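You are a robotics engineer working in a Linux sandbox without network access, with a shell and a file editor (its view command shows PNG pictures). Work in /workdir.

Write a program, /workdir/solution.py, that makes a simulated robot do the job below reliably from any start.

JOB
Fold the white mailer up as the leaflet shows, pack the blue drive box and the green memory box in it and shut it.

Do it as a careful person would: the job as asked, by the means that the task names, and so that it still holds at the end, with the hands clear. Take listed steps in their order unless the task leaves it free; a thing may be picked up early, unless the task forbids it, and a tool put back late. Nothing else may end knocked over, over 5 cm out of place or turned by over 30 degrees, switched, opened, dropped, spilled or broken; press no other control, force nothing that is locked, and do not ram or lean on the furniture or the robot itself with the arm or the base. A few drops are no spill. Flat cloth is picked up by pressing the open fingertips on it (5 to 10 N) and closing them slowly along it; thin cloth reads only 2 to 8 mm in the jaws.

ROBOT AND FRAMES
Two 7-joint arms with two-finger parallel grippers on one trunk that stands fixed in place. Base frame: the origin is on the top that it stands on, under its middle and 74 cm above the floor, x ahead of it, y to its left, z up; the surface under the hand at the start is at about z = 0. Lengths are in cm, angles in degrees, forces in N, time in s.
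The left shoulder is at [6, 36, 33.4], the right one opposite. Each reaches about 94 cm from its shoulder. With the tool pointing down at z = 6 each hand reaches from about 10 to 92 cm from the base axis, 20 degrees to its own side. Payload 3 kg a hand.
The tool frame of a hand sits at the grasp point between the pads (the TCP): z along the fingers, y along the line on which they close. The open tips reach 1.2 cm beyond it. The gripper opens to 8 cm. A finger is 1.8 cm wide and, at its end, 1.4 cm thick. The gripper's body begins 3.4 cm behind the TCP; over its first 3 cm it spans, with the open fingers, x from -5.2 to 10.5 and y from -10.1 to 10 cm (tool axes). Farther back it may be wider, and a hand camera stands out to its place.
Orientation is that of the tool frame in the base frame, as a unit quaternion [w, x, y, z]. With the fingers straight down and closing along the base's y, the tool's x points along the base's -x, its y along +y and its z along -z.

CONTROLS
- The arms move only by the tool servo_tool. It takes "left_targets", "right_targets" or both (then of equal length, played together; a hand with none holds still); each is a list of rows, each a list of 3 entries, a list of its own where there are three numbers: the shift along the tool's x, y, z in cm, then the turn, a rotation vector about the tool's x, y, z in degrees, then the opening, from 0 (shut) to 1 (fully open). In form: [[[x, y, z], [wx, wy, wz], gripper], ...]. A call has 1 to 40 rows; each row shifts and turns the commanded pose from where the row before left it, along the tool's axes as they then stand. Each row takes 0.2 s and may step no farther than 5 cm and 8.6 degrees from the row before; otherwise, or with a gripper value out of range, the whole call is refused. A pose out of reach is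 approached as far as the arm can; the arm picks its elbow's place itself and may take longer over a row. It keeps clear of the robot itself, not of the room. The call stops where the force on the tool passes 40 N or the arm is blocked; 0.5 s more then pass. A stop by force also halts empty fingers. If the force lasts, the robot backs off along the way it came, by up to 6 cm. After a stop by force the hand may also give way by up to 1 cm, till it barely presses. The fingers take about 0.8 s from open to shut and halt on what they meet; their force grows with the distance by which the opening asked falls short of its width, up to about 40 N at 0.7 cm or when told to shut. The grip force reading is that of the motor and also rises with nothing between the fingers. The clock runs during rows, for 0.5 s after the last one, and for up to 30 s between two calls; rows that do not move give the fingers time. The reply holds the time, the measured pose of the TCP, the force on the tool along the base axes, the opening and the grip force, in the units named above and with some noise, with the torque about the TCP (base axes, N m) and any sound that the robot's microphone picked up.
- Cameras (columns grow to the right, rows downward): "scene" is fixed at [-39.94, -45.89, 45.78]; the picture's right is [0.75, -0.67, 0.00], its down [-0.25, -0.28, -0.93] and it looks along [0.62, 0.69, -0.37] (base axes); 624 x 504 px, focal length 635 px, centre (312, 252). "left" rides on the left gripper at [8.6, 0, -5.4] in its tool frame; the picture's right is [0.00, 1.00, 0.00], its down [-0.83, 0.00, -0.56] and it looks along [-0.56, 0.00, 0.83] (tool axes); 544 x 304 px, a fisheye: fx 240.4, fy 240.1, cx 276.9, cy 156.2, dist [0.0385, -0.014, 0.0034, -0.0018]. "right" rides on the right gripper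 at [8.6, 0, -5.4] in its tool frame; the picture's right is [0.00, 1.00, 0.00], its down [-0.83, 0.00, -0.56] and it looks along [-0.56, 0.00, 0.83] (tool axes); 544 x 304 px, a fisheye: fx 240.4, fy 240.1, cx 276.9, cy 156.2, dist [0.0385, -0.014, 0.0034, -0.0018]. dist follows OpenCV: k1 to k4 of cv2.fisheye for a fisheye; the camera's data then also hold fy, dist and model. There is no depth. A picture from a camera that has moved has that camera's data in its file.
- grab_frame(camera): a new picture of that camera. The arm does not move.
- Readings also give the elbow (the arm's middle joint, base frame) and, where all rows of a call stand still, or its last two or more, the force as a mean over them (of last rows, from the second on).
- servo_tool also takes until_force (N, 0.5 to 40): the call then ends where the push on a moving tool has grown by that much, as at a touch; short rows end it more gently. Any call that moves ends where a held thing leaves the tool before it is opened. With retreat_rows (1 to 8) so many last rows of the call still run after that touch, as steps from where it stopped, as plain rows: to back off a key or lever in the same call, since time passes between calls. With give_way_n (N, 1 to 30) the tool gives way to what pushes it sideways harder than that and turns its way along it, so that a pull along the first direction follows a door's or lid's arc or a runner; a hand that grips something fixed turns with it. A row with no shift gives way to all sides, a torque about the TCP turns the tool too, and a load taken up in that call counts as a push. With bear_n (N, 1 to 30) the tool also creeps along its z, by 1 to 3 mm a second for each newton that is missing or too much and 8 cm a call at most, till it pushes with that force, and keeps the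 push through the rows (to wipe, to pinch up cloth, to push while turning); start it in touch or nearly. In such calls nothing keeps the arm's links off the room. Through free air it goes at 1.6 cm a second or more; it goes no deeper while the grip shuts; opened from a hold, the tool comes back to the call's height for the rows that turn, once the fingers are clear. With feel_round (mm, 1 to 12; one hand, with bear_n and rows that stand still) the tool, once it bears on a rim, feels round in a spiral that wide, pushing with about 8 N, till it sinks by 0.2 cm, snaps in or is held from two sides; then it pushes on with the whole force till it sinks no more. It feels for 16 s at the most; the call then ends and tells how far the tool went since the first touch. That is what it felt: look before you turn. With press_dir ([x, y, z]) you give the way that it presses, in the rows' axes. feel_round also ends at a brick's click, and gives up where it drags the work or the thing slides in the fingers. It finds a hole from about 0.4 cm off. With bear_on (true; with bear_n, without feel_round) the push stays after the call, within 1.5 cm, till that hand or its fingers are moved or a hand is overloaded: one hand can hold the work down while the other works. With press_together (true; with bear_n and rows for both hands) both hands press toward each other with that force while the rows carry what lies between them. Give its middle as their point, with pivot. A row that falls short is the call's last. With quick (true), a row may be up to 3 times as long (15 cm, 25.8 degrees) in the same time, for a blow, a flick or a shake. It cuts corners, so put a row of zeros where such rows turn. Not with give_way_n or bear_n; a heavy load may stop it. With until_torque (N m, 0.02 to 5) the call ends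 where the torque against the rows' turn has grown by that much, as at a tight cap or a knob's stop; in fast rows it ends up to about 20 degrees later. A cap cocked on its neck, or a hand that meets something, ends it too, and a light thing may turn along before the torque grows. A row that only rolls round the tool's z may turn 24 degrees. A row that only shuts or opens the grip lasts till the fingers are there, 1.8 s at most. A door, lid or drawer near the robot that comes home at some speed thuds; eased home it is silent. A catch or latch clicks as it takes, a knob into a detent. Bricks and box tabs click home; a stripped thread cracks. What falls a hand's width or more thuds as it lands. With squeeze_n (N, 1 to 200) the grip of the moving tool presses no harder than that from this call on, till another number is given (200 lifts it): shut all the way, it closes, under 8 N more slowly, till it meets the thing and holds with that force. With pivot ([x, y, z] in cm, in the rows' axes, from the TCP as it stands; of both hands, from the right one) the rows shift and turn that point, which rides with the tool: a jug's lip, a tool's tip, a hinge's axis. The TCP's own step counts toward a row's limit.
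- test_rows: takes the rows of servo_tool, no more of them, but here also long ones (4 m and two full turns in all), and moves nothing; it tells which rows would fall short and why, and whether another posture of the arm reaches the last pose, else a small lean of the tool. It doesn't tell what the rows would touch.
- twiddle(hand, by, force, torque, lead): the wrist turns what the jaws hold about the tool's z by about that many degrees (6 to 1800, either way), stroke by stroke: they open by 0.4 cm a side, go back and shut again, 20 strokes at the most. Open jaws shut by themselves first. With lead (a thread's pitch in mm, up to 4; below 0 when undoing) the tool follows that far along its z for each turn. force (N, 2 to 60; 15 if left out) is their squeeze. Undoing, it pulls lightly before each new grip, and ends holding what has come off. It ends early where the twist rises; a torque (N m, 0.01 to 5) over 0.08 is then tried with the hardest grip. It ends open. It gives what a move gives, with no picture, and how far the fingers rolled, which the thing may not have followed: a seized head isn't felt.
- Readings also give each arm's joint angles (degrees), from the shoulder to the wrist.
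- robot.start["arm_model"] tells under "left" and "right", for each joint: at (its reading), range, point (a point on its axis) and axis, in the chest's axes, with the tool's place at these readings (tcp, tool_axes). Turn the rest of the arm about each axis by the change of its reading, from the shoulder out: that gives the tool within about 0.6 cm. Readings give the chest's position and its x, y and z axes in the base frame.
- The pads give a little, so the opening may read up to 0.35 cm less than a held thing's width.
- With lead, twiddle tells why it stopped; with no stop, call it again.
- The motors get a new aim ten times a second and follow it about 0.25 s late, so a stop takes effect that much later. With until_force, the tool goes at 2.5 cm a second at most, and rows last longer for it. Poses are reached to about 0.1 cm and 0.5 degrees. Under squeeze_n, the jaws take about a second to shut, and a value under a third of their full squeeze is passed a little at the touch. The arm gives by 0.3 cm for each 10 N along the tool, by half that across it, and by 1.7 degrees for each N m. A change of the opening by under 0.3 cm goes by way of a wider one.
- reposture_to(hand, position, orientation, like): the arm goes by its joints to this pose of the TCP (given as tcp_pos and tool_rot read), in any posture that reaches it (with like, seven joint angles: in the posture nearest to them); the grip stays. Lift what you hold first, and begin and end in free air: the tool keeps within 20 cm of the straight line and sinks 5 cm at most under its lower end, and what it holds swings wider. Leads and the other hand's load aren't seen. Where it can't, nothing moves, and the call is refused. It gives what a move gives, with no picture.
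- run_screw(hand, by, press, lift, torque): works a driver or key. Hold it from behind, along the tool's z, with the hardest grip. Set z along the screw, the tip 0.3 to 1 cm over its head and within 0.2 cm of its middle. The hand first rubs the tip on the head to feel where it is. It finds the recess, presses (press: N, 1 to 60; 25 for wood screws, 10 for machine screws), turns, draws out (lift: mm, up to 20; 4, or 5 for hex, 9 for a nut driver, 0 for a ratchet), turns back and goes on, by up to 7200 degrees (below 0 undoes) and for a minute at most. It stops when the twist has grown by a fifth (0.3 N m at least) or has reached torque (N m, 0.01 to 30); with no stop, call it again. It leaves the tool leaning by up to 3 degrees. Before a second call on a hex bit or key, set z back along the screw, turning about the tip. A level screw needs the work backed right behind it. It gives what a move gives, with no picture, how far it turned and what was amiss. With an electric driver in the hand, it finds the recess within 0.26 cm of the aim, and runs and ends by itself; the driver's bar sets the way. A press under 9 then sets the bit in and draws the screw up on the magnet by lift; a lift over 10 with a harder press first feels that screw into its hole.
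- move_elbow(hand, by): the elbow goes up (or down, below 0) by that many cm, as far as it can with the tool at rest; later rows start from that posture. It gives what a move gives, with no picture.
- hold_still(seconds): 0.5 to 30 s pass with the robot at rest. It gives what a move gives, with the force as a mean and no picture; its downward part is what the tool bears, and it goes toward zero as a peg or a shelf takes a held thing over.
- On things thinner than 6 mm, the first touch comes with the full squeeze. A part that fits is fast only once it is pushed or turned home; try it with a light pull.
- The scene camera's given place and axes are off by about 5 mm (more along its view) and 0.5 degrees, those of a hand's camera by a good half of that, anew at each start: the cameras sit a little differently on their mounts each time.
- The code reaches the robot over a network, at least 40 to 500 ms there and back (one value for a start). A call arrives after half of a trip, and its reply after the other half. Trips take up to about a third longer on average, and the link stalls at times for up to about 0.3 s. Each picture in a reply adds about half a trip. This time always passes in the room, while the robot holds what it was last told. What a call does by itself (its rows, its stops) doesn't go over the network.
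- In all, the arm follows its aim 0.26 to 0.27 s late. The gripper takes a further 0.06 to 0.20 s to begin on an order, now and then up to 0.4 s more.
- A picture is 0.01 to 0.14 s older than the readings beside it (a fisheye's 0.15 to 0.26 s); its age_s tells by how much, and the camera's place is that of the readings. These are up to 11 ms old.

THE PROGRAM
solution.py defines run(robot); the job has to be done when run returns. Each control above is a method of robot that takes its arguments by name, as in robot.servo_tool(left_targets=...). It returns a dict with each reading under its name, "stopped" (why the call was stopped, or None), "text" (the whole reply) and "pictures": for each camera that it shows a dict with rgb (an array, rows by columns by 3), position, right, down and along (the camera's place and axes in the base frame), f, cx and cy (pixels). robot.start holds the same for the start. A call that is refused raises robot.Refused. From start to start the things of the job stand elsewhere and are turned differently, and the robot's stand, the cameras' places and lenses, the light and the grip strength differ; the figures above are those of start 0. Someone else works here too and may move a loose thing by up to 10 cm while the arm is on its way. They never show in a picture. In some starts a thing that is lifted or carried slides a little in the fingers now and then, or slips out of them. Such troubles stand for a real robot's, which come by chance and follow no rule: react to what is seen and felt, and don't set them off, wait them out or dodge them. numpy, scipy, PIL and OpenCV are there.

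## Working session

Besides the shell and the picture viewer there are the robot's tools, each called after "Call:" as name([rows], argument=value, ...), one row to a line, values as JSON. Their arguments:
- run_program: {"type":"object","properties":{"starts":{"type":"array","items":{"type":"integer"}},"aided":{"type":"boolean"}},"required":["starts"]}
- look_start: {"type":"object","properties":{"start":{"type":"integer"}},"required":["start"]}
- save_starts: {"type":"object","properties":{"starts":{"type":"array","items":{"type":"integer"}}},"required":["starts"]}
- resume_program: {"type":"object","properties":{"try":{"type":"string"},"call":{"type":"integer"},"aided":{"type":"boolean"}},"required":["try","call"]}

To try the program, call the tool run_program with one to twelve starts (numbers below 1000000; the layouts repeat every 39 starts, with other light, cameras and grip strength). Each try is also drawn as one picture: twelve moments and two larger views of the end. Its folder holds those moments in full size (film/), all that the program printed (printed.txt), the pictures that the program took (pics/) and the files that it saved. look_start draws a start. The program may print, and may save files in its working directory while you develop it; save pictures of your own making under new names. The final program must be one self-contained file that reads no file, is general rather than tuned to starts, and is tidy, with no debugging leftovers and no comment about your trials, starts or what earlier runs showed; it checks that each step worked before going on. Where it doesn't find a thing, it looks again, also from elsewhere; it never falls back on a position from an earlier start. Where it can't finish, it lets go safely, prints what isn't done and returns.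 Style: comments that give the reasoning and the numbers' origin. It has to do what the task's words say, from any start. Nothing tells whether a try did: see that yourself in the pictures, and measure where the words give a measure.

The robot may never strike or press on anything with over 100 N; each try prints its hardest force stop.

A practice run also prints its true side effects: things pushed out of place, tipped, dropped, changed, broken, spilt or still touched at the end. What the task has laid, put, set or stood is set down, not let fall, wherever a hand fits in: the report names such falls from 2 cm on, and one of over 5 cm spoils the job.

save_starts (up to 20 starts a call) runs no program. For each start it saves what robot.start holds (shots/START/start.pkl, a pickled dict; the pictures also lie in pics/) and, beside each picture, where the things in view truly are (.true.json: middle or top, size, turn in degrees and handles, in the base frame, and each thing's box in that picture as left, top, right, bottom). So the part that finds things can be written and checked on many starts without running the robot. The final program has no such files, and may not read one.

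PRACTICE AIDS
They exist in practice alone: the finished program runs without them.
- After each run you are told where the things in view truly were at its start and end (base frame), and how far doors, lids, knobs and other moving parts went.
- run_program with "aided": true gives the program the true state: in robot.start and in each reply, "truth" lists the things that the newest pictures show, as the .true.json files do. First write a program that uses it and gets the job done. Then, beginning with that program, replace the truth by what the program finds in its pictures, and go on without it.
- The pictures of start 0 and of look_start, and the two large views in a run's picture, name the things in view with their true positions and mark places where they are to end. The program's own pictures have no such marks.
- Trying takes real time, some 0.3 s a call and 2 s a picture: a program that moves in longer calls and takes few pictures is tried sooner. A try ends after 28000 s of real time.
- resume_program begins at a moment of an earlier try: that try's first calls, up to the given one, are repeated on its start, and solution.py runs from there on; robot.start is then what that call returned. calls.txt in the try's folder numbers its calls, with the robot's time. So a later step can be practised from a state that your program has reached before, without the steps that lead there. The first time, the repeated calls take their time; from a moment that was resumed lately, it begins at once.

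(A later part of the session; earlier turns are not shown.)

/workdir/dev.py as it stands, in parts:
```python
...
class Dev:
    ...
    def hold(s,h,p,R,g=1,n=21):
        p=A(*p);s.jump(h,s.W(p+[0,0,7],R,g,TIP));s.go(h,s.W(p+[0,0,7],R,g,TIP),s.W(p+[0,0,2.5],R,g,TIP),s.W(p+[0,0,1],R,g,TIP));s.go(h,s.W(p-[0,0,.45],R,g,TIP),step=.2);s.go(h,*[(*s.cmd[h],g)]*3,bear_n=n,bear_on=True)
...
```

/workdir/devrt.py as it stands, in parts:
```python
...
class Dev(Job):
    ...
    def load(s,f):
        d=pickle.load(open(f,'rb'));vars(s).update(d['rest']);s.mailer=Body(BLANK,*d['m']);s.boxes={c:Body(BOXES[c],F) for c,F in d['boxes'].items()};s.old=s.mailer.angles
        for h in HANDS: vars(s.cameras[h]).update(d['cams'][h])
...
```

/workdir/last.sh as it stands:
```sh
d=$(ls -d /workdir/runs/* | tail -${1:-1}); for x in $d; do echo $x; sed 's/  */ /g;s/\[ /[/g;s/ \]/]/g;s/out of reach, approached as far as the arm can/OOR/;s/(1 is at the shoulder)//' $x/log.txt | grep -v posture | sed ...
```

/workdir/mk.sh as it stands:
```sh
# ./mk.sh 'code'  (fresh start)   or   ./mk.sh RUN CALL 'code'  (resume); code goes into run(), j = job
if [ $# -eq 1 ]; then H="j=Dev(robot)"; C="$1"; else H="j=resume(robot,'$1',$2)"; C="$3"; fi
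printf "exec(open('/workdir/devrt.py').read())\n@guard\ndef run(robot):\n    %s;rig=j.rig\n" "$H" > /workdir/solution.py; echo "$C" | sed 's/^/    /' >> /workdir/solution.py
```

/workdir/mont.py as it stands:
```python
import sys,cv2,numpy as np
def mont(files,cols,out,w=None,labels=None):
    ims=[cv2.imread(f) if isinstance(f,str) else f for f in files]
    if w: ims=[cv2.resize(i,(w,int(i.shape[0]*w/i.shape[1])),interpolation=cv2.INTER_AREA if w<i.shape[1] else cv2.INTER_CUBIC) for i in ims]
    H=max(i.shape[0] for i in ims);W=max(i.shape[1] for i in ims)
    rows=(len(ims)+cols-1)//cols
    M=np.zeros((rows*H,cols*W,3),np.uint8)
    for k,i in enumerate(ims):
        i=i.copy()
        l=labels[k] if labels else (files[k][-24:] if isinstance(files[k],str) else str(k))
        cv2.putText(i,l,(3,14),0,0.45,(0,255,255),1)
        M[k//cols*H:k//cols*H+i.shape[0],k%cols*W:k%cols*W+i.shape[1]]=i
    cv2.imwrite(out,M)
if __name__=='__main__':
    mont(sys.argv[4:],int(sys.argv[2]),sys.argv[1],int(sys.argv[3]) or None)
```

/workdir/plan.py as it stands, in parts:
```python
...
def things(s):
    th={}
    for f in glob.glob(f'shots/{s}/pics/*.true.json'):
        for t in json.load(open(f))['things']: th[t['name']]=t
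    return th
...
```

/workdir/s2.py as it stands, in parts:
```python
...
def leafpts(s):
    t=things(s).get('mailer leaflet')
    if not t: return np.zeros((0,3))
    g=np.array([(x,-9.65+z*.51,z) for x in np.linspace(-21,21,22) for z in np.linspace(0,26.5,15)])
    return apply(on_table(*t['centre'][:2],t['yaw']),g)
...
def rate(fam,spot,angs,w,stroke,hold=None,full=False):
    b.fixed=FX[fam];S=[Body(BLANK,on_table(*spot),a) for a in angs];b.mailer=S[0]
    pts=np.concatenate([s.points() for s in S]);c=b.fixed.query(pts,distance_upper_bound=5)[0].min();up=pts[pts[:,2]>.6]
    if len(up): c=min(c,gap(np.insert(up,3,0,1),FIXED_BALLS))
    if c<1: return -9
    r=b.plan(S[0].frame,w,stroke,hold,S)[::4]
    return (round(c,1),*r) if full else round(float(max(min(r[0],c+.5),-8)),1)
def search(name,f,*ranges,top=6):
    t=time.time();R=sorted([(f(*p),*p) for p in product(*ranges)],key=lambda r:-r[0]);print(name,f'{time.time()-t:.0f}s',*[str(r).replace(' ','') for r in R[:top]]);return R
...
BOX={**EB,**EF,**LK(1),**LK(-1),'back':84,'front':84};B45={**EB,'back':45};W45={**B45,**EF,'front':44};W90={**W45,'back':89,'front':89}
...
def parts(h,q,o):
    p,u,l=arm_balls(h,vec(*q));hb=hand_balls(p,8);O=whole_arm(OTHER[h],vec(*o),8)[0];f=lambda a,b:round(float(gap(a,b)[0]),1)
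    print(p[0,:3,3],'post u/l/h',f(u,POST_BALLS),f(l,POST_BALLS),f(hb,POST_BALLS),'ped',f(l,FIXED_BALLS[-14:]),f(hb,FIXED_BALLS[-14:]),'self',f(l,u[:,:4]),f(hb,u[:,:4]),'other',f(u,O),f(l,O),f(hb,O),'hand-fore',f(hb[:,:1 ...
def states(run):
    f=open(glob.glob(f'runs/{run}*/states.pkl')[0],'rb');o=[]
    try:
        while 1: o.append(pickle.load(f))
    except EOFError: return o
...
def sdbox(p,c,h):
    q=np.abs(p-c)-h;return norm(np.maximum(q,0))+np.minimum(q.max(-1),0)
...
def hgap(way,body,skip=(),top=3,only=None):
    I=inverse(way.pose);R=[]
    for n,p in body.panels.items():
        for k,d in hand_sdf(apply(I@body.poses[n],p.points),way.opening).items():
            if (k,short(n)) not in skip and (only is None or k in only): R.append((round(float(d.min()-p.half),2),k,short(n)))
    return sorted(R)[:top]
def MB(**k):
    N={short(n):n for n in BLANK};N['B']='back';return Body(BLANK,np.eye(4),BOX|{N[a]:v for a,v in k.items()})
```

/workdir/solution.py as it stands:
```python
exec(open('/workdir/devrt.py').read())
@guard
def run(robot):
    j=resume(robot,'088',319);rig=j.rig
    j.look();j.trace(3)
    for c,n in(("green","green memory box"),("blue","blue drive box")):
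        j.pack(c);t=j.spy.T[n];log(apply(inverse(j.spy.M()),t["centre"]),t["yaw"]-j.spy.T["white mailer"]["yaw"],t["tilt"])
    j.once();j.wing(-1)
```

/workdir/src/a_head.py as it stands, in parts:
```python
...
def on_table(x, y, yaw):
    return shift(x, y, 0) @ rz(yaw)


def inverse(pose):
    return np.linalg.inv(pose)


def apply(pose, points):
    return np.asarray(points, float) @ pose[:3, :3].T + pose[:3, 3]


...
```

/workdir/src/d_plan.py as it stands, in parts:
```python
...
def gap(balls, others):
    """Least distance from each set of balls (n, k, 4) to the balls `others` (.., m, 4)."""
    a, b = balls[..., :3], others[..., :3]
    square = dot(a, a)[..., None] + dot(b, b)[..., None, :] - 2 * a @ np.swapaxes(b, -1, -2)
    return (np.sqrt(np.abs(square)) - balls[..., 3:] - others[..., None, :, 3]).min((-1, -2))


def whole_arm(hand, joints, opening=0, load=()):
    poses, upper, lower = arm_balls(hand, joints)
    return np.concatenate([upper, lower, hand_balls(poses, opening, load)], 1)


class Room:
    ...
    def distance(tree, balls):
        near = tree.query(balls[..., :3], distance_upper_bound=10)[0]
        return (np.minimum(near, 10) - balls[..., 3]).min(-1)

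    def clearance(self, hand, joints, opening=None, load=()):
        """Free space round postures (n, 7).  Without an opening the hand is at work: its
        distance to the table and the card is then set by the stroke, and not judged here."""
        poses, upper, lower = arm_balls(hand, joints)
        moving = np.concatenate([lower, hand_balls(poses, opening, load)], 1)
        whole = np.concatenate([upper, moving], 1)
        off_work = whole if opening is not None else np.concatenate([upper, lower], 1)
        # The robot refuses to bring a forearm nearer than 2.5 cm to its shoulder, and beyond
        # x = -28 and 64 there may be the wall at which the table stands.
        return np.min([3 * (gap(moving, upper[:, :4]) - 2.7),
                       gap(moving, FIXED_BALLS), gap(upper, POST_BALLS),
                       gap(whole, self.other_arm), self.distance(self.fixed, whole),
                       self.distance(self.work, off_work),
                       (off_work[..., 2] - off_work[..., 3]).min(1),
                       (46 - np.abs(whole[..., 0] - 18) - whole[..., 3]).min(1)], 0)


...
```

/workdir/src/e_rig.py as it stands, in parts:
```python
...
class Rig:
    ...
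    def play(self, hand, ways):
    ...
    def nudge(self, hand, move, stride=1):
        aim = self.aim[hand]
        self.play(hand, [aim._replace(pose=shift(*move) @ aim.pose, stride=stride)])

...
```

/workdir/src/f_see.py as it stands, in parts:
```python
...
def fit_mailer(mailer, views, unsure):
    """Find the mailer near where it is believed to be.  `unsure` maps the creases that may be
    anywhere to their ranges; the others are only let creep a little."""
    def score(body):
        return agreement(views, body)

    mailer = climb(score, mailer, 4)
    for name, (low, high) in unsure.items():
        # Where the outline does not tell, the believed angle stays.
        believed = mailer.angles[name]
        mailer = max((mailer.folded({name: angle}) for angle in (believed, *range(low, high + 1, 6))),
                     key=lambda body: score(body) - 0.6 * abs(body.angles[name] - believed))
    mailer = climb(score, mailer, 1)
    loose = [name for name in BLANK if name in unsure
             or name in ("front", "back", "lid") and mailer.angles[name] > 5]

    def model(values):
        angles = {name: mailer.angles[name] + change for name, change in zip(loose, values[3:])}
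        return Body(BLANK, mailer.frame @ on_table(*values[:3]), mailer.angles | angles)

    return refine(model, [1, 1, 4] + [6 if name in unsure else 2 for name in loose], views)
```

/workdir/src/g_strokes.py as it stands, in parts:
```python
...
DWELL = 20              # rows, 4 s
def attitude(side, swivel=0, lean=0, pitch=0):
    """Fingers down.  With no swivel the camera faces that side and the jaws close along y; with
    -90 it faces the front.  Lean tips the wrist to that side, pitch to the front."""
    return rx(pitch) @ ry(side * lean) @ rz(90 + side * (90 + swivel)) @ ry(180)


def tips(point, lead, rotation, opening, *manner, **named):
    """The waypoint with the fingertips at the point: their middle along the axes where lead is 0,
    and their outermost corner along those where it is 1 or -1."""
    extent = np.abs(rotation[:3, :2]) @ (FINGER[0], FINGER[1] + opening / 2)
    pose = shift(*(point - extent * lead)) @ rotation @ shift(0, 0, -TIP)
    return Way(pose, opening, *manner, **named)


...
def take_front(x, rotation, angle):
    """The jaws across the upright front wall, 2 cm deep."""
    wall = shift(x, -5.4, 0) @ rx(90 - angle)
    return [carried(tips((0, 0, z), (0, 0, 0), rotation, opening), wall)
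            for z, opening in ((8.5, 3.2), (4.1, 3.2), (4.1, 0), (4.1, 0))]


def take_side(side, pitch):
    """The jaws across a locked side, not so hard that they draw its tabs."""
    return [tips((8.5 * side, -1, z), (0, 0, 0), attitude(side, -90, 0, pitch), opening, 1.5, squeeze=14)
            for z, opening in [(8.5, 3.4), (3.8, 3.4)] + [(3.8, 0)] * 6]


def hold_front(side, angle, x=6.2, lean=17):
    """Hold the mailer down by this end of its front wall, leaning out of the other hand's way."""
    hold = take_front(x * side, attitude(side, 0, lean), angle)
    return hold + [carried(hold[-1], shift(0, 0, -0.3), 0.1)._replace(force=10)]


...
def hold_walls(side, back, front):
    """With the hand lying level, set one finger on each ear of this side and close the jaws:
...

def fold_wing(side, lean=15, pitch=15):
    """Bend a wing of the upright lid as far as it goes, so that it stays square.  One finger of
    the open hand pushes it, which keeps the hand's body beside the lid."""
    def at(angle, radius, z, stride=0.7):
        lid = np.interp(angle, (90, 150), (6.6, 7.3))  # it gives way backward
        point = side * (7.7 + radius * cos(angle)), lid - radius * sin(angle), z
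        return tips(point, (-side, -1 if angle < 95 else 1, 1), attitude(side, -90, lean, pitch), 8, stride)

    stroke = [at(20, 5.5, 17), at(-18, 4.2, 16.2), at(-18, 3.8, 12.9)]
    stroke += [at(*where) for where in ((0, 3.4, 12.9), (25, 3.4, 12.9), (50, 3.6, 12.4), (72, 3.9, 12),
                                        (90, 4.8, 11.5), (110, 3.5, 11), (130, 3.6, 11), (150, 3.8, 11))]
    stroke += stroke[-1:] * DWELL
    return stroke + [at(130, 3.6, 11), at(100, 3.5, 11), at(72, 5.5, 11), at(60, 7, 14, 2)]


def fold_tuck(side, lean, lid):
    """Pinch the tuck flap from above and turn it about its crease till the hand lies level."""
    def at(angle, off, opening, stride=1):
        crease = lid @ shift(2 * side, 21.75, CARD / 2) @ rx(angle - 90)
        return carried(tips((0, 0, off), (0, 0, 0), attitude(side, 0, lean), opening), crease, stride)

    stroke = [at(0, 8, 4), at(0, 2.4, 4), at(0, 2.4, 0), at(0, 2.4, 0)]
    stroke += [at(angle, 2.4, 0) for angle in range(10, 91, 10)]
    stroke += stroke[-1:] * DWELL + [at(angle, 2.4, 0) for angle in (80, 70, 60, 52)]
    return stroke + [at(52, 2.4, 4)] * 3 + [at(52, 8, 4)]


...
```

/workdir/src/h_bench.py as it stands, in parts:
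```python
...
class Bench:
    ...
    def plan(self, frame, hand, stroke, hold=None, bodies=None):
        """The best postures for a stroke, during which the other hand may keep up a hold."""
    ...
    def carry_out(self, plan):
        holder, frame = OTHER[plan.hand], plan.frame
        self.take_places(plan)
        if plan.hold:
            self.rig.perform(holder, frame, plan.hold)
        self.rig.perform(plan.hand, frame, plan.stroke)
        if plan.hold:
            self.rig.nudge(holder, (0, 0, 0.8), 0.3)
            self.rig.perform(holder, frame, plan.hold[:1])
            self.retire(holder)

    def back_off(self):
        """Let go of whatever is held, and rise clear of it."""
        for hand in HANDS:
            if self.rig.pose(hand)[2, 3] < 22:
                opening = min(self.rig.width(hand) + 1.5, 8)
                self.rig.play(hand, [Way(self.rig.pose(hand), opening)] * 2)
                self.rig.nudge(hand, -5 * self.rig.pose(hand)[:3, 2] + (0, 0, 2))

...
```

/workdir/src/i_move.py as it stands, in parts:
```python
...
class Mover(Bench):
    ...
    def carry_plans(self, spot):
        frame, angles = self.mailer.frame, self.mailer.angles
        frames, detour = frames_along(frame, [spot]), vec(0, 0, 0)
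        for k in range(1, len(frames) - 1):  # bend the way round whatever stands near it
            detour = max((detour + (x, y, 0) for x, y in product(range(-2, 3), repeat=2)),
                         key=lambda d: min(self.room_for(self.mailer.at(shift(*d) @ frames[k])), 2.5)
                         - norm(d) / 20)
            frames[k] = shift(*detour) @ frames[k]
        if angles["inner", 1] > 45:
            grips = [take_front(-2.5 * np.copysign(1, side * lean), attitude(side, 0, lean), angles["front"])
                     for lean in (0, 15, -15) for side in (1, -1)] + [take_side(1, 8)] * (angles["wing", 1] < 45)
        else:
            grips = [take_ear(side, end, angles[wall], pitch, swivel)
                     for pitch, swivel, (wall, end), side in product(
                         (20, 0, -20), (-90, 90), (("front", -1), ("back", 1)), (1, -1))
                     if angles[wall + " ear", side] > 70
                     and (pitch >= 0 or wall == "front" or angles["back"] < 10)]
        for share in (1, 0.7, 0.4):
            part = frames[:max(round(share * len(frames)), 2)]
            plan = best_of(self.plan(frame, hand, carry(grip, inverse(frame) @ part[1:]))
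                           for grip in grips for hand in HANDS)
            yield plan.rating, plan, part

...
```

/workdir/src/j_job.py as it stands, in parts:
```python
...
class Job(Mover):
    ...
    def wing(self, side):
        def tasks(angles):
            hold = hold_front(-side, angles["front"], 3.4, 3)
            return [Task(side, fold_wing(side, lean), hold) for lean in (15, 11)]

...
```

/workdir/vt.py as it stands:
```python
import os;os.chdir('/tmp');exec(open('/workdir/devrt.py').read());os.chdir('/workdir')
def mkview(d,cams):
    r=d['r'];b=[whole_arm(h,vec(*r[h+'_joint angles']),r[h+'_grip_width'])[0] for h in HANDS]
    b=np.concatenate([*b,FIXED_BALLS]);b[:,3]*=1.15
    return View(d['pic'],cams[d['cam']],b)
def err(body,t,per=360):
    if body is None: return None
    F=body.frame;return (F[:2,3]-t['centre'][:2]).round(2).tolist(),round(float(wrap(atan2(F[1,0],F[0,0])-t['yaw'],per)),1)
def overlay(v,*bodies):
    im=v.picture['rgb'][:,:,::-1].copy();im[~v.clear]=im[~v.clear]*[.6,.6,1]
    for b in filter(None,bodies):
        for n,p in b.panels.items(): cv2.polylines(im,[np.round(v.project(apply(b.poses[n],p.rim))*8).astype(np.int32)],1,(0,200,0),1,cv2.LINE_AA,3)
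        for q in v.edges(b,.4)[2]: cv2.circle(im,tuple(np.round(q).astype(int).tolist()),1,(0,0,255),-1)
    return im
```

Call:
resume_program(try="088_start8", call=319, aided=true)

```text
start 8: the program ran to its end; ended at 981 s after 107 calls; force stops 0; side effects: none; picture: runs/089_start8/film.png
truly, at the start (base frame, cm): white mailer middle [8.9, -17.5, 0.2], turned -74.0 degrees; blue drive box middle [20.0, 11.1, 0.8], turned -78.0 degrees; white mailer inside top [9.3, -17.3, 0.3], turned -74.0 degrees; green memory box middle [34.5, -42.1, 0.8], turned -82.0 degrees; mailer leaflet middle [48.9, -5.1, 13.3], turned -70.0 degrees; mug middle [63.0, -65.0, 4.8], turned -50.0 degrees; insulating tape middle [66.0, -51.0, 1.0], turned -90.0 degrees; white mailer right lid wing middle [27.5, -22.4, 0.2], turned to 0.0 degrees (shut 90.0, open 0.0); white mailer right inner wall middle [13.8, -35.1, 0.2], turned to 0.0 degrees (shut 90.0, open 0.0); white mailer right back ear middle [19.7, -25.7, 0.2], turned to 0.0 degrees (shut 90.0, open 0.0); white mailer right wall top middle [13.0, -32.0, 0.2], turned to 0.0 degrees (shut 90.0, open 0.0); white mailer tuck flap middle [32.3, -10.9, 0.2], turned to -0.0 degrees (shut 90.0, open 0.0); white mailer right outer wall middle [12.1, -28.8, 0.2], turned to -0.0 degrees (shut 90.0, open 0.0)
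truly, at the end (base frame, cm): white mailer middle [21.0, 14.0, 0.2], turned 117.0 degrees; blue drive box middle [20.3, 14.0, 2.7], turned -83.0 degrees; white mailer inside top [20.7, 13.9, 0.3], turned 117.0 degrees; green memory box middle [20.9, 13.9, 1.1], turned 28.0 degrees; white mailer tuck flap middle [15.3, 11.1, 19.1], turned to 0.9 degrees (shut 90.0, open 0.0); white mailer left lid wing middle [21.0, 5.3, 11.4], turned to 87.2 degrees (shut 90.0, open 0.0); white mailer lid middle [15.5, 11.2, 11.3], turned to 3.5 degrees (shut 90.0, open 0.0); white mailer right lid wing middle [11.0, 20.0, 11.3], turned to 0.2 degrees (shut 90.0, open 0.0); white mailer left wall top middle [24.9, 6.5, 6.1], turned to 88.0 degrees (shut 90.0, open 0.0); white mailer right wall top middle [17.1, 21.6, 6.1], turned to 86.6 degrees (shut 90.0, open 0.0); white mailer back wall middle [16.0, 11.4, 3.1], turned to 84.5 degrees (shut 90.0, open 0.0); white mailer left inner wall middle [24.8, 6.8, 3.2], turned to 91.3 degrees (shut 90.0, open 0.0); white mailer left outer wall middle [25.1, 6.2, 3.1], turned to 89.5 degrees (shut 90.0, open 0.0); white mailer front wall middle [26.1, 16.7, 3.1], turned to 83.6 degrees (shut 90.0, open 0.0); white mailer right inner wall middle [17.3, 21.3, 3.2], turned to 92.7 degrees (shut 90.0, open 0.0); white mailer right outer wall middle [16.9, 21.9, 3.1], turned to 89.5 degrees (shut 90.0, open 0.0)
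truly, parts that move: white mailer right lid wing turns from 90 (shut) to 0 (open) degrees: 0 at the start, 0 to 0.2 on the way, 0.2 at the end; white mailer right inner wall turns from 90 (shut) to 0 (open) degrees: 0 at the start, 0 to 92.7 on the way, 92.7 at the end; white mailer right back ear turns from 90 (shut) to 0 (open) degrees: 0 at the start, 0 to 0 on the way, 0 at the end; white mailer right wall top turns from 90 (shut) to 0 (open) degrees: 0 at the start, 0 to 87.9 on the way, 86.6 at the end; white mailer tuck flap turns from 90 (shut) to 0 (open) degrees: -0 at the start, -0.3 to 1 on the way, 0.9 at the end; white mailer right outer wall turns from 90 (shut) to 0 (open) degrees: -0 at the start, -0 to 89.5 on the way, 89.5 at the end; white mailer lid turns from 90 (shut) to 0 (open) degrees: -0.6 at the start, -1.5 to 16.1 on the way, 3.5 at the end; white mailer left lid wing turns from 90 (shut) to 0 (open) degrees: -0 at the start, -0 to 131.5 on the way, 87.2 at the end
```

```bash
cd /workdir; ./last.sh 1 260
```

```text
/workdir/runs/089_start8
321 t781 see [21.4 0.4 91.6] | true [-0. -0.1 -0.6] 
326 w2 o0 r:[-42.8 -11.9 0.5] F[0. -0. -1.] w8.0 ri93
327 w5 o0 r:[-42.8 -12. 4.1] F[1. -0. -0.] w0.0 
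! packing the green box: the box is not in the jaws
328 w1 o1 r:[-42.8 -12. 4.1] F[-1. 1. 0.] w1.5 
335 w2 o0 r:[-46.8 -4.3 0.5] F[-0. -0. -0.] w8.0 
336 w5 o1 r:[-46.6 -4.3 4.] F[-1. 0. -1.] w4.4 
 REFUSED it found no way there; nothing moved right [-36.1, 24.2, 88.9, 152.6, 130.6, -10.8, -68.5] [-25.0, 28.0, 79.0, 149.0, -31.0, 39.0, -82.0] [-15.3, -29.9, 3.0, 141.2, -6.1, 101.9, -12.8]
 REFUSED it found no way there; nothing moved right [-36.1, 24.2, 88.9, 152.6, 130.6, -10.8, -68.5] [-46.0, 20.0, 94.0, 153.0, 58.0, 11.0, -68.0] [-15.3, -29.9, 3.0, 141.2, -6.1, 101.9, -12.8]
 REFUSED it found no way there; nothing moved right [-36.1, 24.2, 88.9, 152.6, 130.6, -10.8, -68.5] [-35.0, 25.0, 86.0, 154.0, 54.0, 14.0, -70.0] [-15.3, -29.9, 3.0, 141.2, -6.1, 101.9, -12.8]
 REFUSED it found no way there; nothing moved right [-36.1, 24.2, 88.9, 152.6, 130.6, -10.8, -68.5] [-14.0, 18.0, 71.0, 149.0, 16.0, 22.0, -62.0] [-15.3, -29.9, 3.0, 141.2, -6.1, 101.9, -12.8]
 REFUSED it found no way there; nothing moved right [-36.1, 24.1, 88.9, 152.7, 130.6, -10.8, -68.5] [-43.0, 20.0, 92.0, 154.0, 41.0, 16.0, -83.0] [-15.3, -29.9, 3.0, 141.2, -6.1, 101.9, -12.8]
 REFUSED it found no way there; nothing moved right [-36.1, 24.1, 88.9, 152.7, 130.6, -10.8, -68.5] [-32.0, 22.0, 81.0, 151.0, -1.0, 22.0, -62.0] [-15.3, -29.9, 3.0, 141.2, -6.1, 101.9, -12.8]
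 REFUSED it found no way there; nothing moved right [-35.6, 19.4, 96.7, 150.1, 101.3, -1.6, -67.3] [-30.0, 19.0, 83.0, 150.0, -16.0, 24.0, -77.0] [-15.3, -29.9, 3.0, 141.2, -6.1, 101.9, -12.8]
 REFUSED it found no way there; nothing moved right [-35.6, 19.4, 96.7, 150.1, 101.3, -1.6, -67.3] [-25.0, 26.0, 80.0, 149.0, -26.0, 29.0, -79.0] [-15.3, -29.9, 3.0, 141.2, -6.1, 101.9, -12.8]
343 w2 o0 r:[-46.7 -4.3 0.6] F[1. 0. 0.] w4.4 
344 w7 o1 r:[-46.6 -4.2 8.5] F[-0. -0. -1.] w5.3 
! packing the green box: the right arm found no free way
345 w1 o1 r:[-46.6 -4.2 8.5] F[-0. -0. -0.] w6.8 
353 w2 o-0 r:[-47.2 -4.2 0.8] F[0. -0. -1.] w8.0 lfe89
354 w5 o-0 r:[-47.1 -4.2 4.3] F[-1. 1. -0.] w4.4 
357 w2 o0 r:[-50.8 -12.5 1.] F[2. 2. 8.] w4.4 
358 w7 o-0 r:[-50.8 -12.4 8.8] F[-0. -1. 0.] w5.3 
363 w2 o0 r:[-50.9 -13.3 0.5] F[-1. -0. -0.] w8.0 
364 w5 o-0 r:[-50.7 -13.4 4.] F[0. -0. -1.] w4.4 
367 w2 o-0 r:[-0. 0.2 1.9] F[1. 0. -0.] w4.4 
368 w7 o-0 r:[-0.2 -1.3 9.7] F[-0. -0. 0.] w5.3 
370 t881 right 2.5 right 1.2 right 1.3 right 2.7 see [21.4 0.5 91.6] | true [-0.1 -0.1 -0.6] lfe89
[0. 0.2 1.1] -89.0 0
375 w2 o-0 l:[21.7 -16.3 0.5] F[-0. -0. -0.] w8.0 rfe89
376 w5 o-0 l:[21.8 -16.3 4.] F[0. 0. -0.] w4.3 
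380 w2 o1 l:[-0. 0.4 4.3] F[1. -0. 0.] w4.3 
381 w7 o-0 l:[0.1 -1. 12.3] F[-0. -1. 0.] w5.2 
384 t909 left 1.9 see [21.6 0.3 91.3] | true [-0. -0.1 -0.3] lfe89 rfe89
[0.3 0.6 2.7] -200.0 0
387 w3 o1 l:[2.5 -5.9 4.1] F[-0. -1. 1.] w0.3 
388 w6 o0 l:[14.6 -4.4 4.1] F[-0. -0. 2.] w0.3 [10.3 0.2 19.7] 
389 w11 o1 l:[18.9 -4.2 8.3] F[-0. -1. 1.] w3.2 [13.8 0.3 25.7] 
392 t926 left 1.6 see [20.8 14. 117.2] | true [-0. -0.2 -0.2] lfe89 rfe89
397 w3 o-1 l:[3.4 -5.9 4.2] F[1. -1. 0.] w0.3 
398 w4 o-0 l:[3.5 -5.9 4.1] F[1. -2. 21.] w0.3 
407 w2 o-0 r:[-16.5 9.1 11.3] F[-0. 0. -0.] w8.0 tilt1 
408 w5 o-4 r:[-15.2 5.1 10.9] F[-4. 3. 2.] w8.0 tilt1 L16 lw35
409 w8 o0 r:[-11.6 2.4 9.4] F[-1. 1. 1.] w8.0 tilt1 L9 lw114
410 w31 o1 r:[-10.5 3.1 9.4] F[-1. -0. 0.] w8.0 tilt1 L3 lw132
411 w34 o0 r:[-16.5 1.8 12.4] F[0. 0. -0.] w8.0 tilt1 lw87
418 t981 right 2.0 l10:-0.59 see [20.5 14. 117.6] F82 B88 lw87 | true [-0.2 -0.4 -0.6] B84 lfe89 rfe89
```

```bash
cd /workdir; cat > t2.py <<'EOF'
from s2 import *
o=[-15.3,-29.9,3,141.2,-6.1,101.9,-12.8]
for a,c in(([-36.1,24.2,88.9,152.6,130.6,-10.8,-68.5],[-35,25,86,154,54,14,-70]),([-35.6,19.4,96.7,150.1,101.3,-1.6,-67.3],[-30,19,83,150,-16,24,-77])):
  a,c=vec(*a),vec(*c)
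  for t in(0,.5,1): parts('right',a+(c-a)*t,o)
# all accepted repostures: how near to j6=0 did they end
E=[]
for r in glob.glob('runs/0[78]*'):
    S=states(r[5:]);calls={int(l.split()[0]):l.split()[3] for l in open(r+'/calls.txt') if l[0].isdigit()}
    for a,c in zip(S,S[1:]):
        if calls.get(c['n'])=='reposture_to':
            h=max(HANDS,key=lambda h:np.abs(vec(*a[h+'_joint angles'])-c[h+'_joint angles']).max());E.append([*a[h+'_joint angles'],*c[h+'_joint angles']])
E=np.array(E);print(len(E));print(E[np.argsort(E[:,12])[:12]].round())
EOF
python3 t2.py
```

```text
[27.5 -9.1 11.9] post u/l/h 25.4 24.3 14.4 ped 19.9 12.5 self 12.8 9.9 other 46.4 32.0 33.6 hand-fore 9.0
[31.6 -3.2 13. ] post u/l/h 25.4 24.6 17.4 ped 21.4 19.1 self 14.3 15.4 other 46.8 31.7 29.9 hand-fore 9.3
[29.2  1.2 14.3] post u/l/h 25.3 25.0 17.9 ped 21.1 21.2 self 14.1 20.6 other 47.1 28.0 26.8 hand-fore 9.4
[30.3  0.6 16.7] post u/l/h 25.4 21.2 15.8 ped 23.2 22.1 self 16.2 15.2 other 43.2 27.4 25.0 hand-fore 9.1
[30.7  5.8 18.2] post u/l/h 25.0 22.0 19.4 ped 23.4 25.3 self 16.3 23.4 other 43.7 23.7 23.6 hand-fore 9.5
[28.4  3.2 15.3] post u/l/h 24.7 17.7 17.5 ped 20.1 24.7 self 14.8 22.4 other 44.4 25.8 25.0 hand-fore 9.7
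822
[[  33.   -7.  -26.  159. -105.   22.   70.   62.   23.  -12.  151. -143.  -27.  106.]
 [ -35.   43.  101.  146.  105.  -25.  -80.  -48.   34.   88.  157.  115.  -27.  -82.]
 [  46.   19.  -45.  156. -127.  -17.   16.   33.   -4.   20.  127. -105.  -26.   46.]
 [  51.   -5.   -2.  127.  -65.   47.  -48.  104.   18.  -52.  148. -145.  -25.  -57.]
 [  12.   10.   46.  134.  116.   26.   18.   21.   17.   49.  148.  147.  -24.   20.]
 [  78.  -27.  -44.  147.  -73.   21.  -46.  101.   17.  -48.  147. -148.  -24.  -54.]
 [  -3.   20.   47.  137.  110.   18.  -36.  -21.   18.   54.  149.  144.  -24.  -58.]
 [  11.   10.   47.  134.  117.   26.   18.   22.   17.   48.  148.  148.  -24.   20.]
 [  47.   -8.  -40.  161. -103.   25.   65.   80.   21.  -30.  154. -141.  -24.  101.]
 [  93.   19.  -32.  139. -107.   18.  -51.  113.   16.  -55.  151. -146.  -23.  -74.]
 [  70.  -18.  -42.  155. -137.  -10.   87.   76.   11.  -52.  156. -141.  -23.  105.]
 [  55.   18.  -33.  141. -108.   19.   35.   65.   15.  -61.  154. -144.  -22.   36.]]
```

```bash
cd /workdir; cat > t2.py <<'EOF'
from s2 import *
t=things(8)['mailer leaflet'];I=inverse(on_table(*t['centre'][:2],t['yaw']));LP=cKDTree(leafpts(8))
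def d(h,a,c):
    B=whole_arm(h,np.linspace(vec(*a),vec(*c),15)).reshape(-1,4);return round(float((sdbox(apply(I,B[:,:3]),vec(0,0,13.25),vec(21,9.65,13.25))-B[:,3]).min()),1),round(float((LP.query(B[:,:3])[0]-B[:,3]).min()),1)
E=[]
for r in glob.glob('runs/0[78]*start8'):
    S=states(r[5:]);calls={int(l.split()[0]):l.split()[3] for l in open(r+'/calls.txt') if l[0].isdigit()}
    for a,c in zip(S,S[1:]):
        if calls.get(c['n'])=='reposture_to':
            h=max(HANDS,key=lambda h:np.abs(vec(*a[h+'_joint angles'])-c[h+'_joint angles']).max());E.append(d(h,a[h+'_joint angles'],c[h+'_joint angles']))
    for l in open(r+'/log.txt'):
        if 'REFUSED' in l and '[' in l:
            q=[eval(x) for x in re.findall(r'\[.*?\]',l)];h='left' if ' left ' in l else 'right';print(r[5:8],d(h,q[0],q[1]),end=' ')
print();print(sorted(E)[:12])
EOF
python3 t2.py
```

```text
088 (3.6, 9.6) 088 (3.4, 9.4) 088 (4.2, 10.1) 073 (17.8, 22.0) 089 (-4.6, 4.1) 089 (-4.9, 3.8) 089 (-2.1, 5.2) 089 (-4.2, 4.0) 089 (-5.9, 3.6) 089 (-6.5, 2.8) 089 (-5.8, 4.5) 089 (-5.2, 5.1) 077 (-2.1, 6.9) 077 (4.0, 4.1) 080 (-0.9, 8.4) 074 (6.6, 12.0) 074 (6.6, 12.0) 074 (12.3, 16.5) 074 (6.6, 12.0) 074 (6.6, 12.0) 072 (-3.5, 7.7) 072 (4.4, 10.9) 072 (4.4, 10.9) 072 (6.6, 12.0) 072 (6.6, 12.0) 
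[(-7.3, 1.1), (-7.2, 2.3), (-7.2, 3.1), (-7.2, 3.7), (-7.0, 1.9), (-7.0, 2.2), (-7.0, 3.7), (-6.7, 1.2), (-6.7, 3.6), (-6.6, 1.1), (-6.6, 3.8), (-6.5, 1.8)]
```

```bash
cd /workdir; python3 - <<'EOF'
s=open('src/d_plan.py').read()
s=s.replace("distance_upper_bound=10)[0]\n        return (np.minimum(near, 10)","distance_upper_bound=13)[0]\n        return (np.minimum(near, 13)")
s=s.replace("""                       gap(whole, self.other_arm), self.distance(self.fixed, whole),""","""                       gap(whole, self.other_arm),
                       self.distance(self.fixed, whole) / (1 if opening is None else 2.5),""")
open('src/d_plan.py','w').write(s)
s=open('src/j_job.py').read()
s=s.replace('''hold = hold_front(-side, angles["front"], 3.4, 3)''','''hold = take_front(-3.4 * side, attitude(-side, 0, 3), angles["front"])''')
open('src/j_job.py','w').write(s)
s=open('src/g_strokes.py').read()
s=s.replace("def hold_front(side, angle, x=6.2, lean=17):","def hold_front(side, angle):").replace("take_front(x * side, attitude(side, 0, lean), angle)","take_front(6.2 * side, attitude(side, 0, 17), angle)").replace("(150, 3.8, 11))]","(155, 3.8, 11))]")
open('src/g_strokes.py','w').write(s)
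s=open('src/h_bench.py').read()
s=s.replace('''            self.rig.nudge(holder, (0, 0, 0.8), 0.3)
''','''            self.let_go(holder, plan.hold)
''').replace('''    def back_off(self):''','''    def let_go(self, hand, hold):
        """End a hold gently: a grip opens before it rises, and a press rises before it opens."""
        if hold[-1].opening == 0:
            self.rig.play(hand, [self.rig.aim[hand]._replace(opening=hold[0].opening)] * 3)
        self.rig.nudge(hand, (0, 0, 0.8), 0.3)

    def back_off(self):''')
open('src/h_bench.py','w').write(s)
EOF
cat > t2.py <<'EOF'
from s2 import *
print(hold_walls(-1,45,44)[-1].opening)
EOF
python3 t2.py
./mk.sh 089 418 'j.look();j.wing(1);j.once=0
j.make_room(lambda f:j.plan_fold(f,[Task(0,fold_tuck(s,l,j.mailer.at(np.eye(4)).poses["lid"])) for l in(0,25) for s in(1,-1)],[{"tuck":50}]).rating,FOR_TUCK)
j.trace(3);j.tuck()'
```

```text
0.2800000000000007
```

Call:
resume_program(try="089_start8", call=418, aided=true)

```text
start 8: the program ran to its end; ended at 1101 s after 48 calls; force stops 1, the hardest at 46 N; side effects: none; picture: runs/090_start8/film.png
truly, at the start (base frame, cm): white mailer middle [8.9, -17.5, 0.2], turned -74.0 degrees; blue drive box middle [20.0, 11.1, 0.8], turned -78.0 degrees; white mailer inside top [9.3, -17.3, 0.3], turned -74.0 degrees; green memory box middle [34.5, -42.1, 0.8], turned -82.0 degrees; mailer leaflet middle [48.9, -5.1, 13.3], turned -70.0 degrees; mug middle [63.0, -65.0, 4.8], turned -50.0 degrees; insulating tape middle [66.0, -51.0, 1.0], turned -90.0 degrees; white mailer right lid wing middle [27.5, -22.4, 0.2], turned to 0.0 degrees (shut 90.0, open 0.0); white mailer right inner wall middle [13.8, -35.1, 0.2], turned to 0.0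 degrees (shut 90.0, open 0.0); white mailer right back ear middle [19.7, -25.7, 0.2], turned to 0.0 degrees (shut 90.0, open 0.0); white mailer right wall top middle [13.0, -32.0, 0.2], turned to 0.0 degrees (shut 90.0, open 0.0); white mailer tuck flap middle [32.3, -10.9, 0.2], turned to -0.0 degrees (shut 90.0, open 0.0); white mailer right outer wall middle [12.1, -28.8, 0.2], turned to -0.0 degrees (shut 90.0, open 0.0)
truly, at the end (base frame, cm): white mailer middle [23.4, -10.4, 0.2], turned 76.0 degrees; blue drive box middle [21.2, -10.2, 2.7], turned -113.0 degrees; white mailer inside top [23.0, -10.3, 0.3], turned 76.0 degrees; green memory box middle [22.5, -10.7, 1.1], turned -14.0 degrees; white mailer tuck flap middle [17.2, -8.9, 19.1], turned to 0.5 degrees (shut 90.0, open 0.0); white mailer right lid wing middle [21.2, -2.2, 11.4], turned to 97.6 degrees (shut 90.0, open 0.0); white mailer lid middle [17.4, -8.9, 11.3], turned to 4.9 degrees (shut 90.0, open 0.0); white mailer left lid wing middle [17.6, -17.0, 11.4], turned to 86.5 degrees (shut 90.0, open 0.0); white mailer right wall top middle [25.4, -2.1, 6.1], turned to 86.6 degrees (shut 90.0, open 0.0); white mailer right back ear middle [22.2, -1.3, 3.2], turned to 89.4 degrees (shut 90.0, open 0.0); white mailer right inner wall middle [25.3, -2.5, 3.2], turned to 92.7 degrees (shut 90.0, open 0.0); white mailer left wall top middle [21.4, -18.7, 6.1], turned to 87.9 degrees (shut 90.0, open 0.0); white mailer back wall middle [17.8, -9.0, 3.1], turned to 83.6 degrees (shut 90.0, open 0.0); white mailer right front ear middle [28.7, -2.9, 3.2], turned to 89.4 degrees (shut 90.0, open 0.0); white mailer front wall middle [29.0, -11.8, 3.1], turned to 83.2 degrees (shut 90.0, open 0.0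); white mailer left inner wall middle [21.5, -18.3, 3.2], turned to 91.4 degrees (shut 90.0, open 0.0)
truly, parts that move: white mailer right lid wing turns from 90 (shut) to 0 (open) degrees: 0 at the start, 0 to 168.5 on the way, 97.6 at the end; white mailer right inner wall turns from 90 (shut) to 0 (open) degrees: 0 at the start, 0 to 92.7 on the way, 92.7 at the end; white mailer right back ear turns from 90 (shut) to 0 (open) degrees: 0 at the start, 0 to 89.4 on the way, 89.4 at the end; white mailer right wall top turns from 90 (shut) to 0 (open) degrees: 0 at the start, 0 to 86.7 on the way, 86.6 at the end; white mailer tuck flap turns from 90 (shut) to 0 (open) degrees: -0 at the start, -0 to 1.3 on the way, 0.5 at the end; white mailer right outer wall turns from 90 (shut) to 0 (open) degrees: -0 at the start, -0 to 89.5 on the way, 89.5 at the end; white mailer lid turns from 90 (shut) to 0 (open) degrees: -0.6 at the start, -1.5 to 15.5 on the way, 4.9 at the end; white mailer left lid wing turns from 90 (shut) to 0 (open) degrees: -0 at the start, -0 to 131 on the way, 86.5 at the end
```

```bash
cd /workdir; ./last.sh 1 260
```

```text
/workdir/runs/090_start8
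420 t980 see [20.5 14.2 117.6] | true [-0.3 -0.4 -0.6] L4 B84
427 t999 left 0.7 see [21.1 7. 105.8] | true [-0. -0.6 0.2] L4 B84 F84
432 t1012 left 0.7 see [21.3 3.5 100.8] | true [0. -0.6 0.2] L4 B84 F84
437 t1026 left 1.5 see [23.6 -9.9 75.] | true [-0. -0.6 -0.] B84 F84
 444>> stopped in row 25 (left hand) at 46 N
! folding a wing: stopped in row 25 (left hand) at 46 N
452 t1062 left 2.7 see [23.1 -10.2 76.1] rw22 | true [-0. -0.6 -0.1] L5 B84 F84
466 t1101 left 2.1 see [22.9 -10.2 76.2] rw101 | true [-0. -0.6 -0.2] L5 B84 F83
CRASH TypeError("can't multiply sequence by non-int of type 'numpy.bool'") [('attempt', 39), ('move', 76), ('plan_move', 112), ('best_of', 24), ('carry_plans', 96)]
```

```bash
cd /workdir; python3 - <<'EOF'
s=open('src/g_strokes.py').read()
a=s.index('def fold_wing(');b=s.index('def fold_tuck(')
s=s[:a]+'''def fold_wing(side, lean):
    """Bend a wing of the upright lid to 150, so that it stays square.  One finger of the open hand
    pushes it, which keeps the hand's body beside the lid.  It begins low and far out, and rubs
    toward the crease; else the lid would bend instead."""
    def at(angle, radius, z=10.7, stride=0.6):
        lid = np.interp(angle, (90, 150), (6.3, 7))  # it gives way backward
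        point = side * (7.7 + radius * cos(angle)), lid - radius * sin(angle), z
        rotation = attitude(side, -90, lean, np.interp(angle, (35, 130), (-10, 15)))
        return tips(point, (-side, -1 if angle < 95 else 1, 1), rotation, 8, stride)

    stroke = [at(-20, 6, 17), at(-20, 4.6, 10.7, 1.2)]
    stroke += [at(*where) for where in (
        (0, 4.4), (25, 4.15), (50, 3.9), (72, 3.8), (90, 3.9), (110, 2.6), (130, 3.3), (152, 3.8))]
    stroke += stroke[-1:] * DWELL
    return stroke + [at(130, 3.6), at(100, 3.5), at(72, 5.5), at(60, 7.5, 14, 2)]


'''+s[b:]
open('src/g_strokes.py','w').write(s)
s=open('src/i_move.py').read()
s=s.replace(''' + [take_side(1, 8)] * (angles["wing", 1] < 45)''','''
            grips += [take_side(side, 8) for side in (1, -1)
                      if angles["inner", side] > 45 > angles["wing", side]]''')
open('src/i_move.py','w').write(s)
EOF
cat > t2.py <<'EOF'
from s2 import *
import sys
W1={**BOX,('wing',1):90};W2={**W1,('wing',-1):90};TK={**W2,'tuck':52}
def hd(s,sp): return 'left' if s*sin(sp[2])>0 else 'right'
s=int(sys.argv[1])
if s>0:
  for l in(17,12):
    st=fold_wing(1,l);print(l,[hgap(w,MB(rw=a),[('fin','rw')],1)[0] for w,a in list(zip(st,(0,0,0,25,50,72,90,110,130,145)))])
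search('w',lambda x,y,a,l:rate('A' if s>0 else 'B',(x,-s*y,90-s*a),[W2],hd(s,(0,0,90)),fold_wing(s,l),take_front(-3.4*s,attitude(-s,0,3),84)),(21,24) if s>0 else (24,28),(5,10,15),(15,30,45),(17,12),top=14)
EOF
(python3 t2.py 1 > /tmp/a.txt & python3 t2.py -1 > /tmp/b.txt; wait; cat /tmp/a.txt /tmp/b.txt | tr -d "'"); python3 - <<'EOF'
import pickle,sys
sys.path.insert(0,'/workdir')
from mont import mont
mont([pickle.load(open(f'/workdir/runs/{r}_start8/pic{n}.pkl','rb'))['pic']['rgb'][:,:,::-1] for r,n in(('089',384),('089',418),('090',452),('090',466))],2,'/tmp/m.png',700)
EOF
```

```text
17 [(4.77, body, T), (2.07, body, rw), (1.36, body, rw), (0.92, body, rw), (0.03, body, L), (0.54, body, rw), (0.54, body, rw), (0.92, body, rw), (1.43, body, rw), (1.19, body, rw)]
12 [(4.21, body, T), (1.66, body, rw), (0.95, body, rw), (0.51, body, rw), (-0.23, body, T), (0.39, body, rw), (0.45, body, rw), (0.78, body, rw), (1.21, body, rw), (1.01, body, rw)]
w 3s (1.5,24,15,30,12) (1.2,24,15,30,17) (1.0,24,15,15,12) (0.5,24,15,45,12) (0.3,21,15,15,12) (0.3,24,15,15,17) (0.1,21,15,30,12) (-0.3,24,15,45,17) (-0.4,21,10,45,17) (-0.4,21,10,45,12) (-0.4,21,15,30,17) (-0.6,21,15,15,17) (-0.6,21,15,45,17) (-0.9,24,10,45,12)
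w 2s (2.7,28,5,45,17) (2.7,28,5,45,12) (2.2,28,15,15,17) (2.2,28,15,15,12) (1.9,28,10,45,17) (1.5,24,15,30,12) (1.3,28,10,45,12) (1.2,24,15,30,17) (1.2,28,15,45,17) (1.2,28,15,45,12) (1.1,28,15,30,17) (1.1,28,15,30,12) (1.0,24,10,45,17) (1.0,24,10,45,12)
```

View /tmp/m.png

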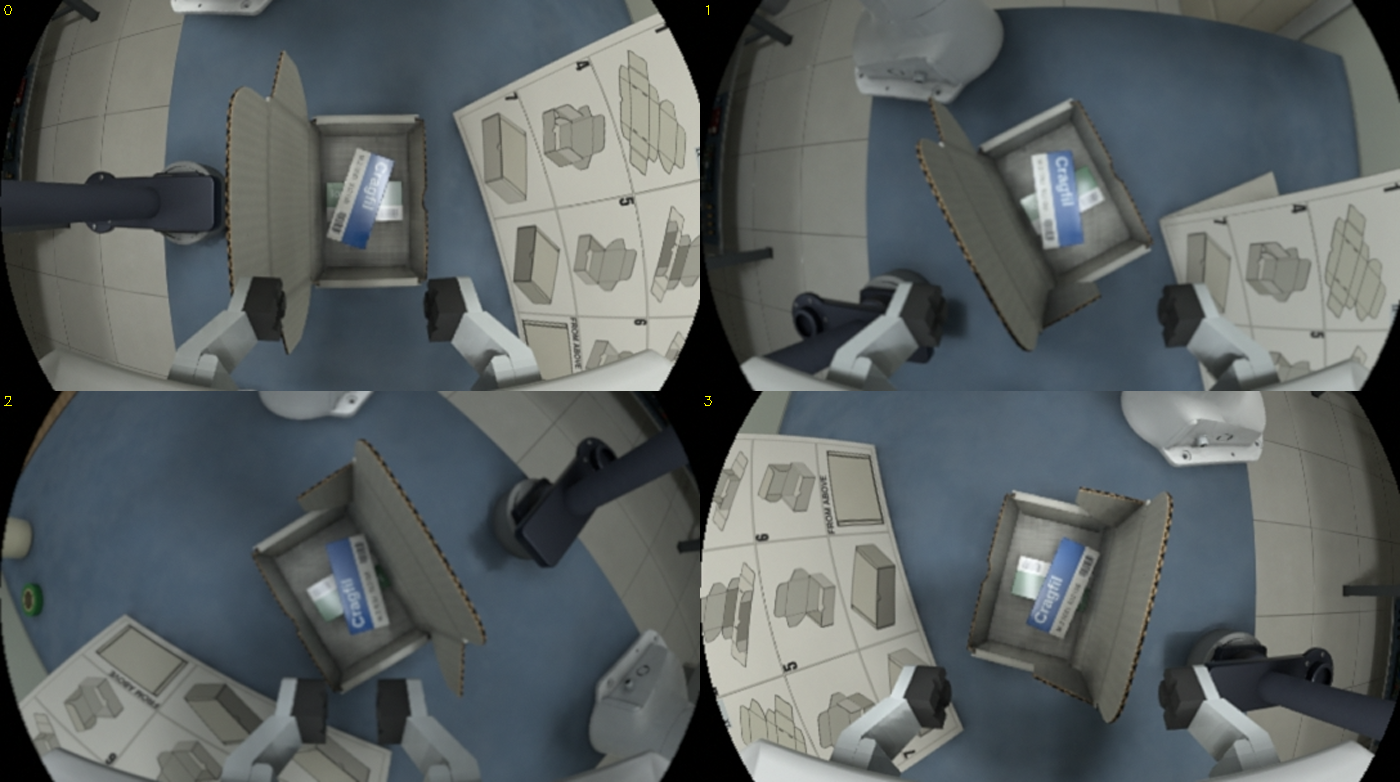

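```bash
cd /workdir; python3 - <<'EOF'
s=open('src/g_strokes.py').read()
s=s.replace("np.interp(angle, (35, 130), (-10, 15)))","np.interp(angle, (20, 75), (-4, 15)))").replace("stroke = [at(-20, 6, 17), at(-20, 4.6, 10.7, 1.2)]","stroke = [at(-12, 7, 12), at(-20, 4.6, 10.7, 1)]")
open('src/g_strokes.py','w').write(s)
s=open('src/f_see.py').read()
s=s.replace('''    loose = [name for name in BLANK if name in unsure
             or name in ("front", "back", "lid") and mailer.angles[name] > 5]
''','''    if mailer.angles["inner", 1] > 75:  # a locked side fixes the walls
        loose = ["lid"] + [name for name in ("tuck", ("wing", 1), ("wing", -1)) if mailer.angles[name] > 5]
    else:
        loose = [name for name in ("front", "back") if mailer.angles[name] > 5]
    loose = list(dict.fromkeys([*loose, *unsure]))
''')
open('src/f_see.py','w').write(s)
EOF
(python3 t2.py 1 > /tmp/a.txt & python3 t2.py -1 > /tmp/b.txt; wait; cat /tmp/a.txt /tmp/b.txt | tr -d "'")
./mk.sh 090 466 'j.mailer=j.mailer.folded({"back":83.8,"front":83.8});j.look()
j.make_room(lambda f:j.plan_fold(f,[Task(0,fold_tuck(s,l,j.mailer.at(np.eye(4)).poses["lid"])) for l in(0,25) for s in(1,-1)],[{"tuck":50}]).rating,FOR_TUCK)
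j.once();j.trace(3);j.tuck()'
```

```text
17 [(3.45, body, rw), (1.5, body, rw), (1.3, body, rw), (1.02, body, rw), (0.84, body, rw), (0.62, body, rw), (0.69, body, rw), (1.15, body, rw), (1.43, body, rw), (1.19, body, rw)]
12 [(3.07, body, rw), (1.12, body, rw), (0.91, body, rw), (0.62, body, L), (0.71, body, rw), (0.56, body, rw), (0.6, body, rw), (0.95, body, rw), (1.21, body, rw), (1.01, body, rw)]
w 4s (2.1,21,15,30,12) (1.5,21,15,15,12) (1.5,24,15,30,17) (1.5,24,15,30,12) (1.0,21,15,15,17) (1.0,21,15,30,17) (1.0,24,15,15,12) (0.9,24,15,15,17) (0.7,24,10,30,12) (0.2,24,15,45,12) (-0.4,21,10,45,17) (-0.4,21,10,45,12) (-0.4,24,10,30,17) (-0.5,21,5,45,12)
w 3s (2.8,28,5,45,17) (2.6,28,5,45,12) (2.6,28,10,30,12) (2.5,28,15,15,12) (2.4,28,10,30,17) (2.2,28,15,15,17) (1.5,24,15,30,17) (1.5,24,15,30,12) (1.4,24,5,45,17) (1.4,24,5,45,12) (1.3,28,10,45,17) (1.3,28,10,45,12) (1.2,28,15,45,17) (1.2,28,15,45,12)
```

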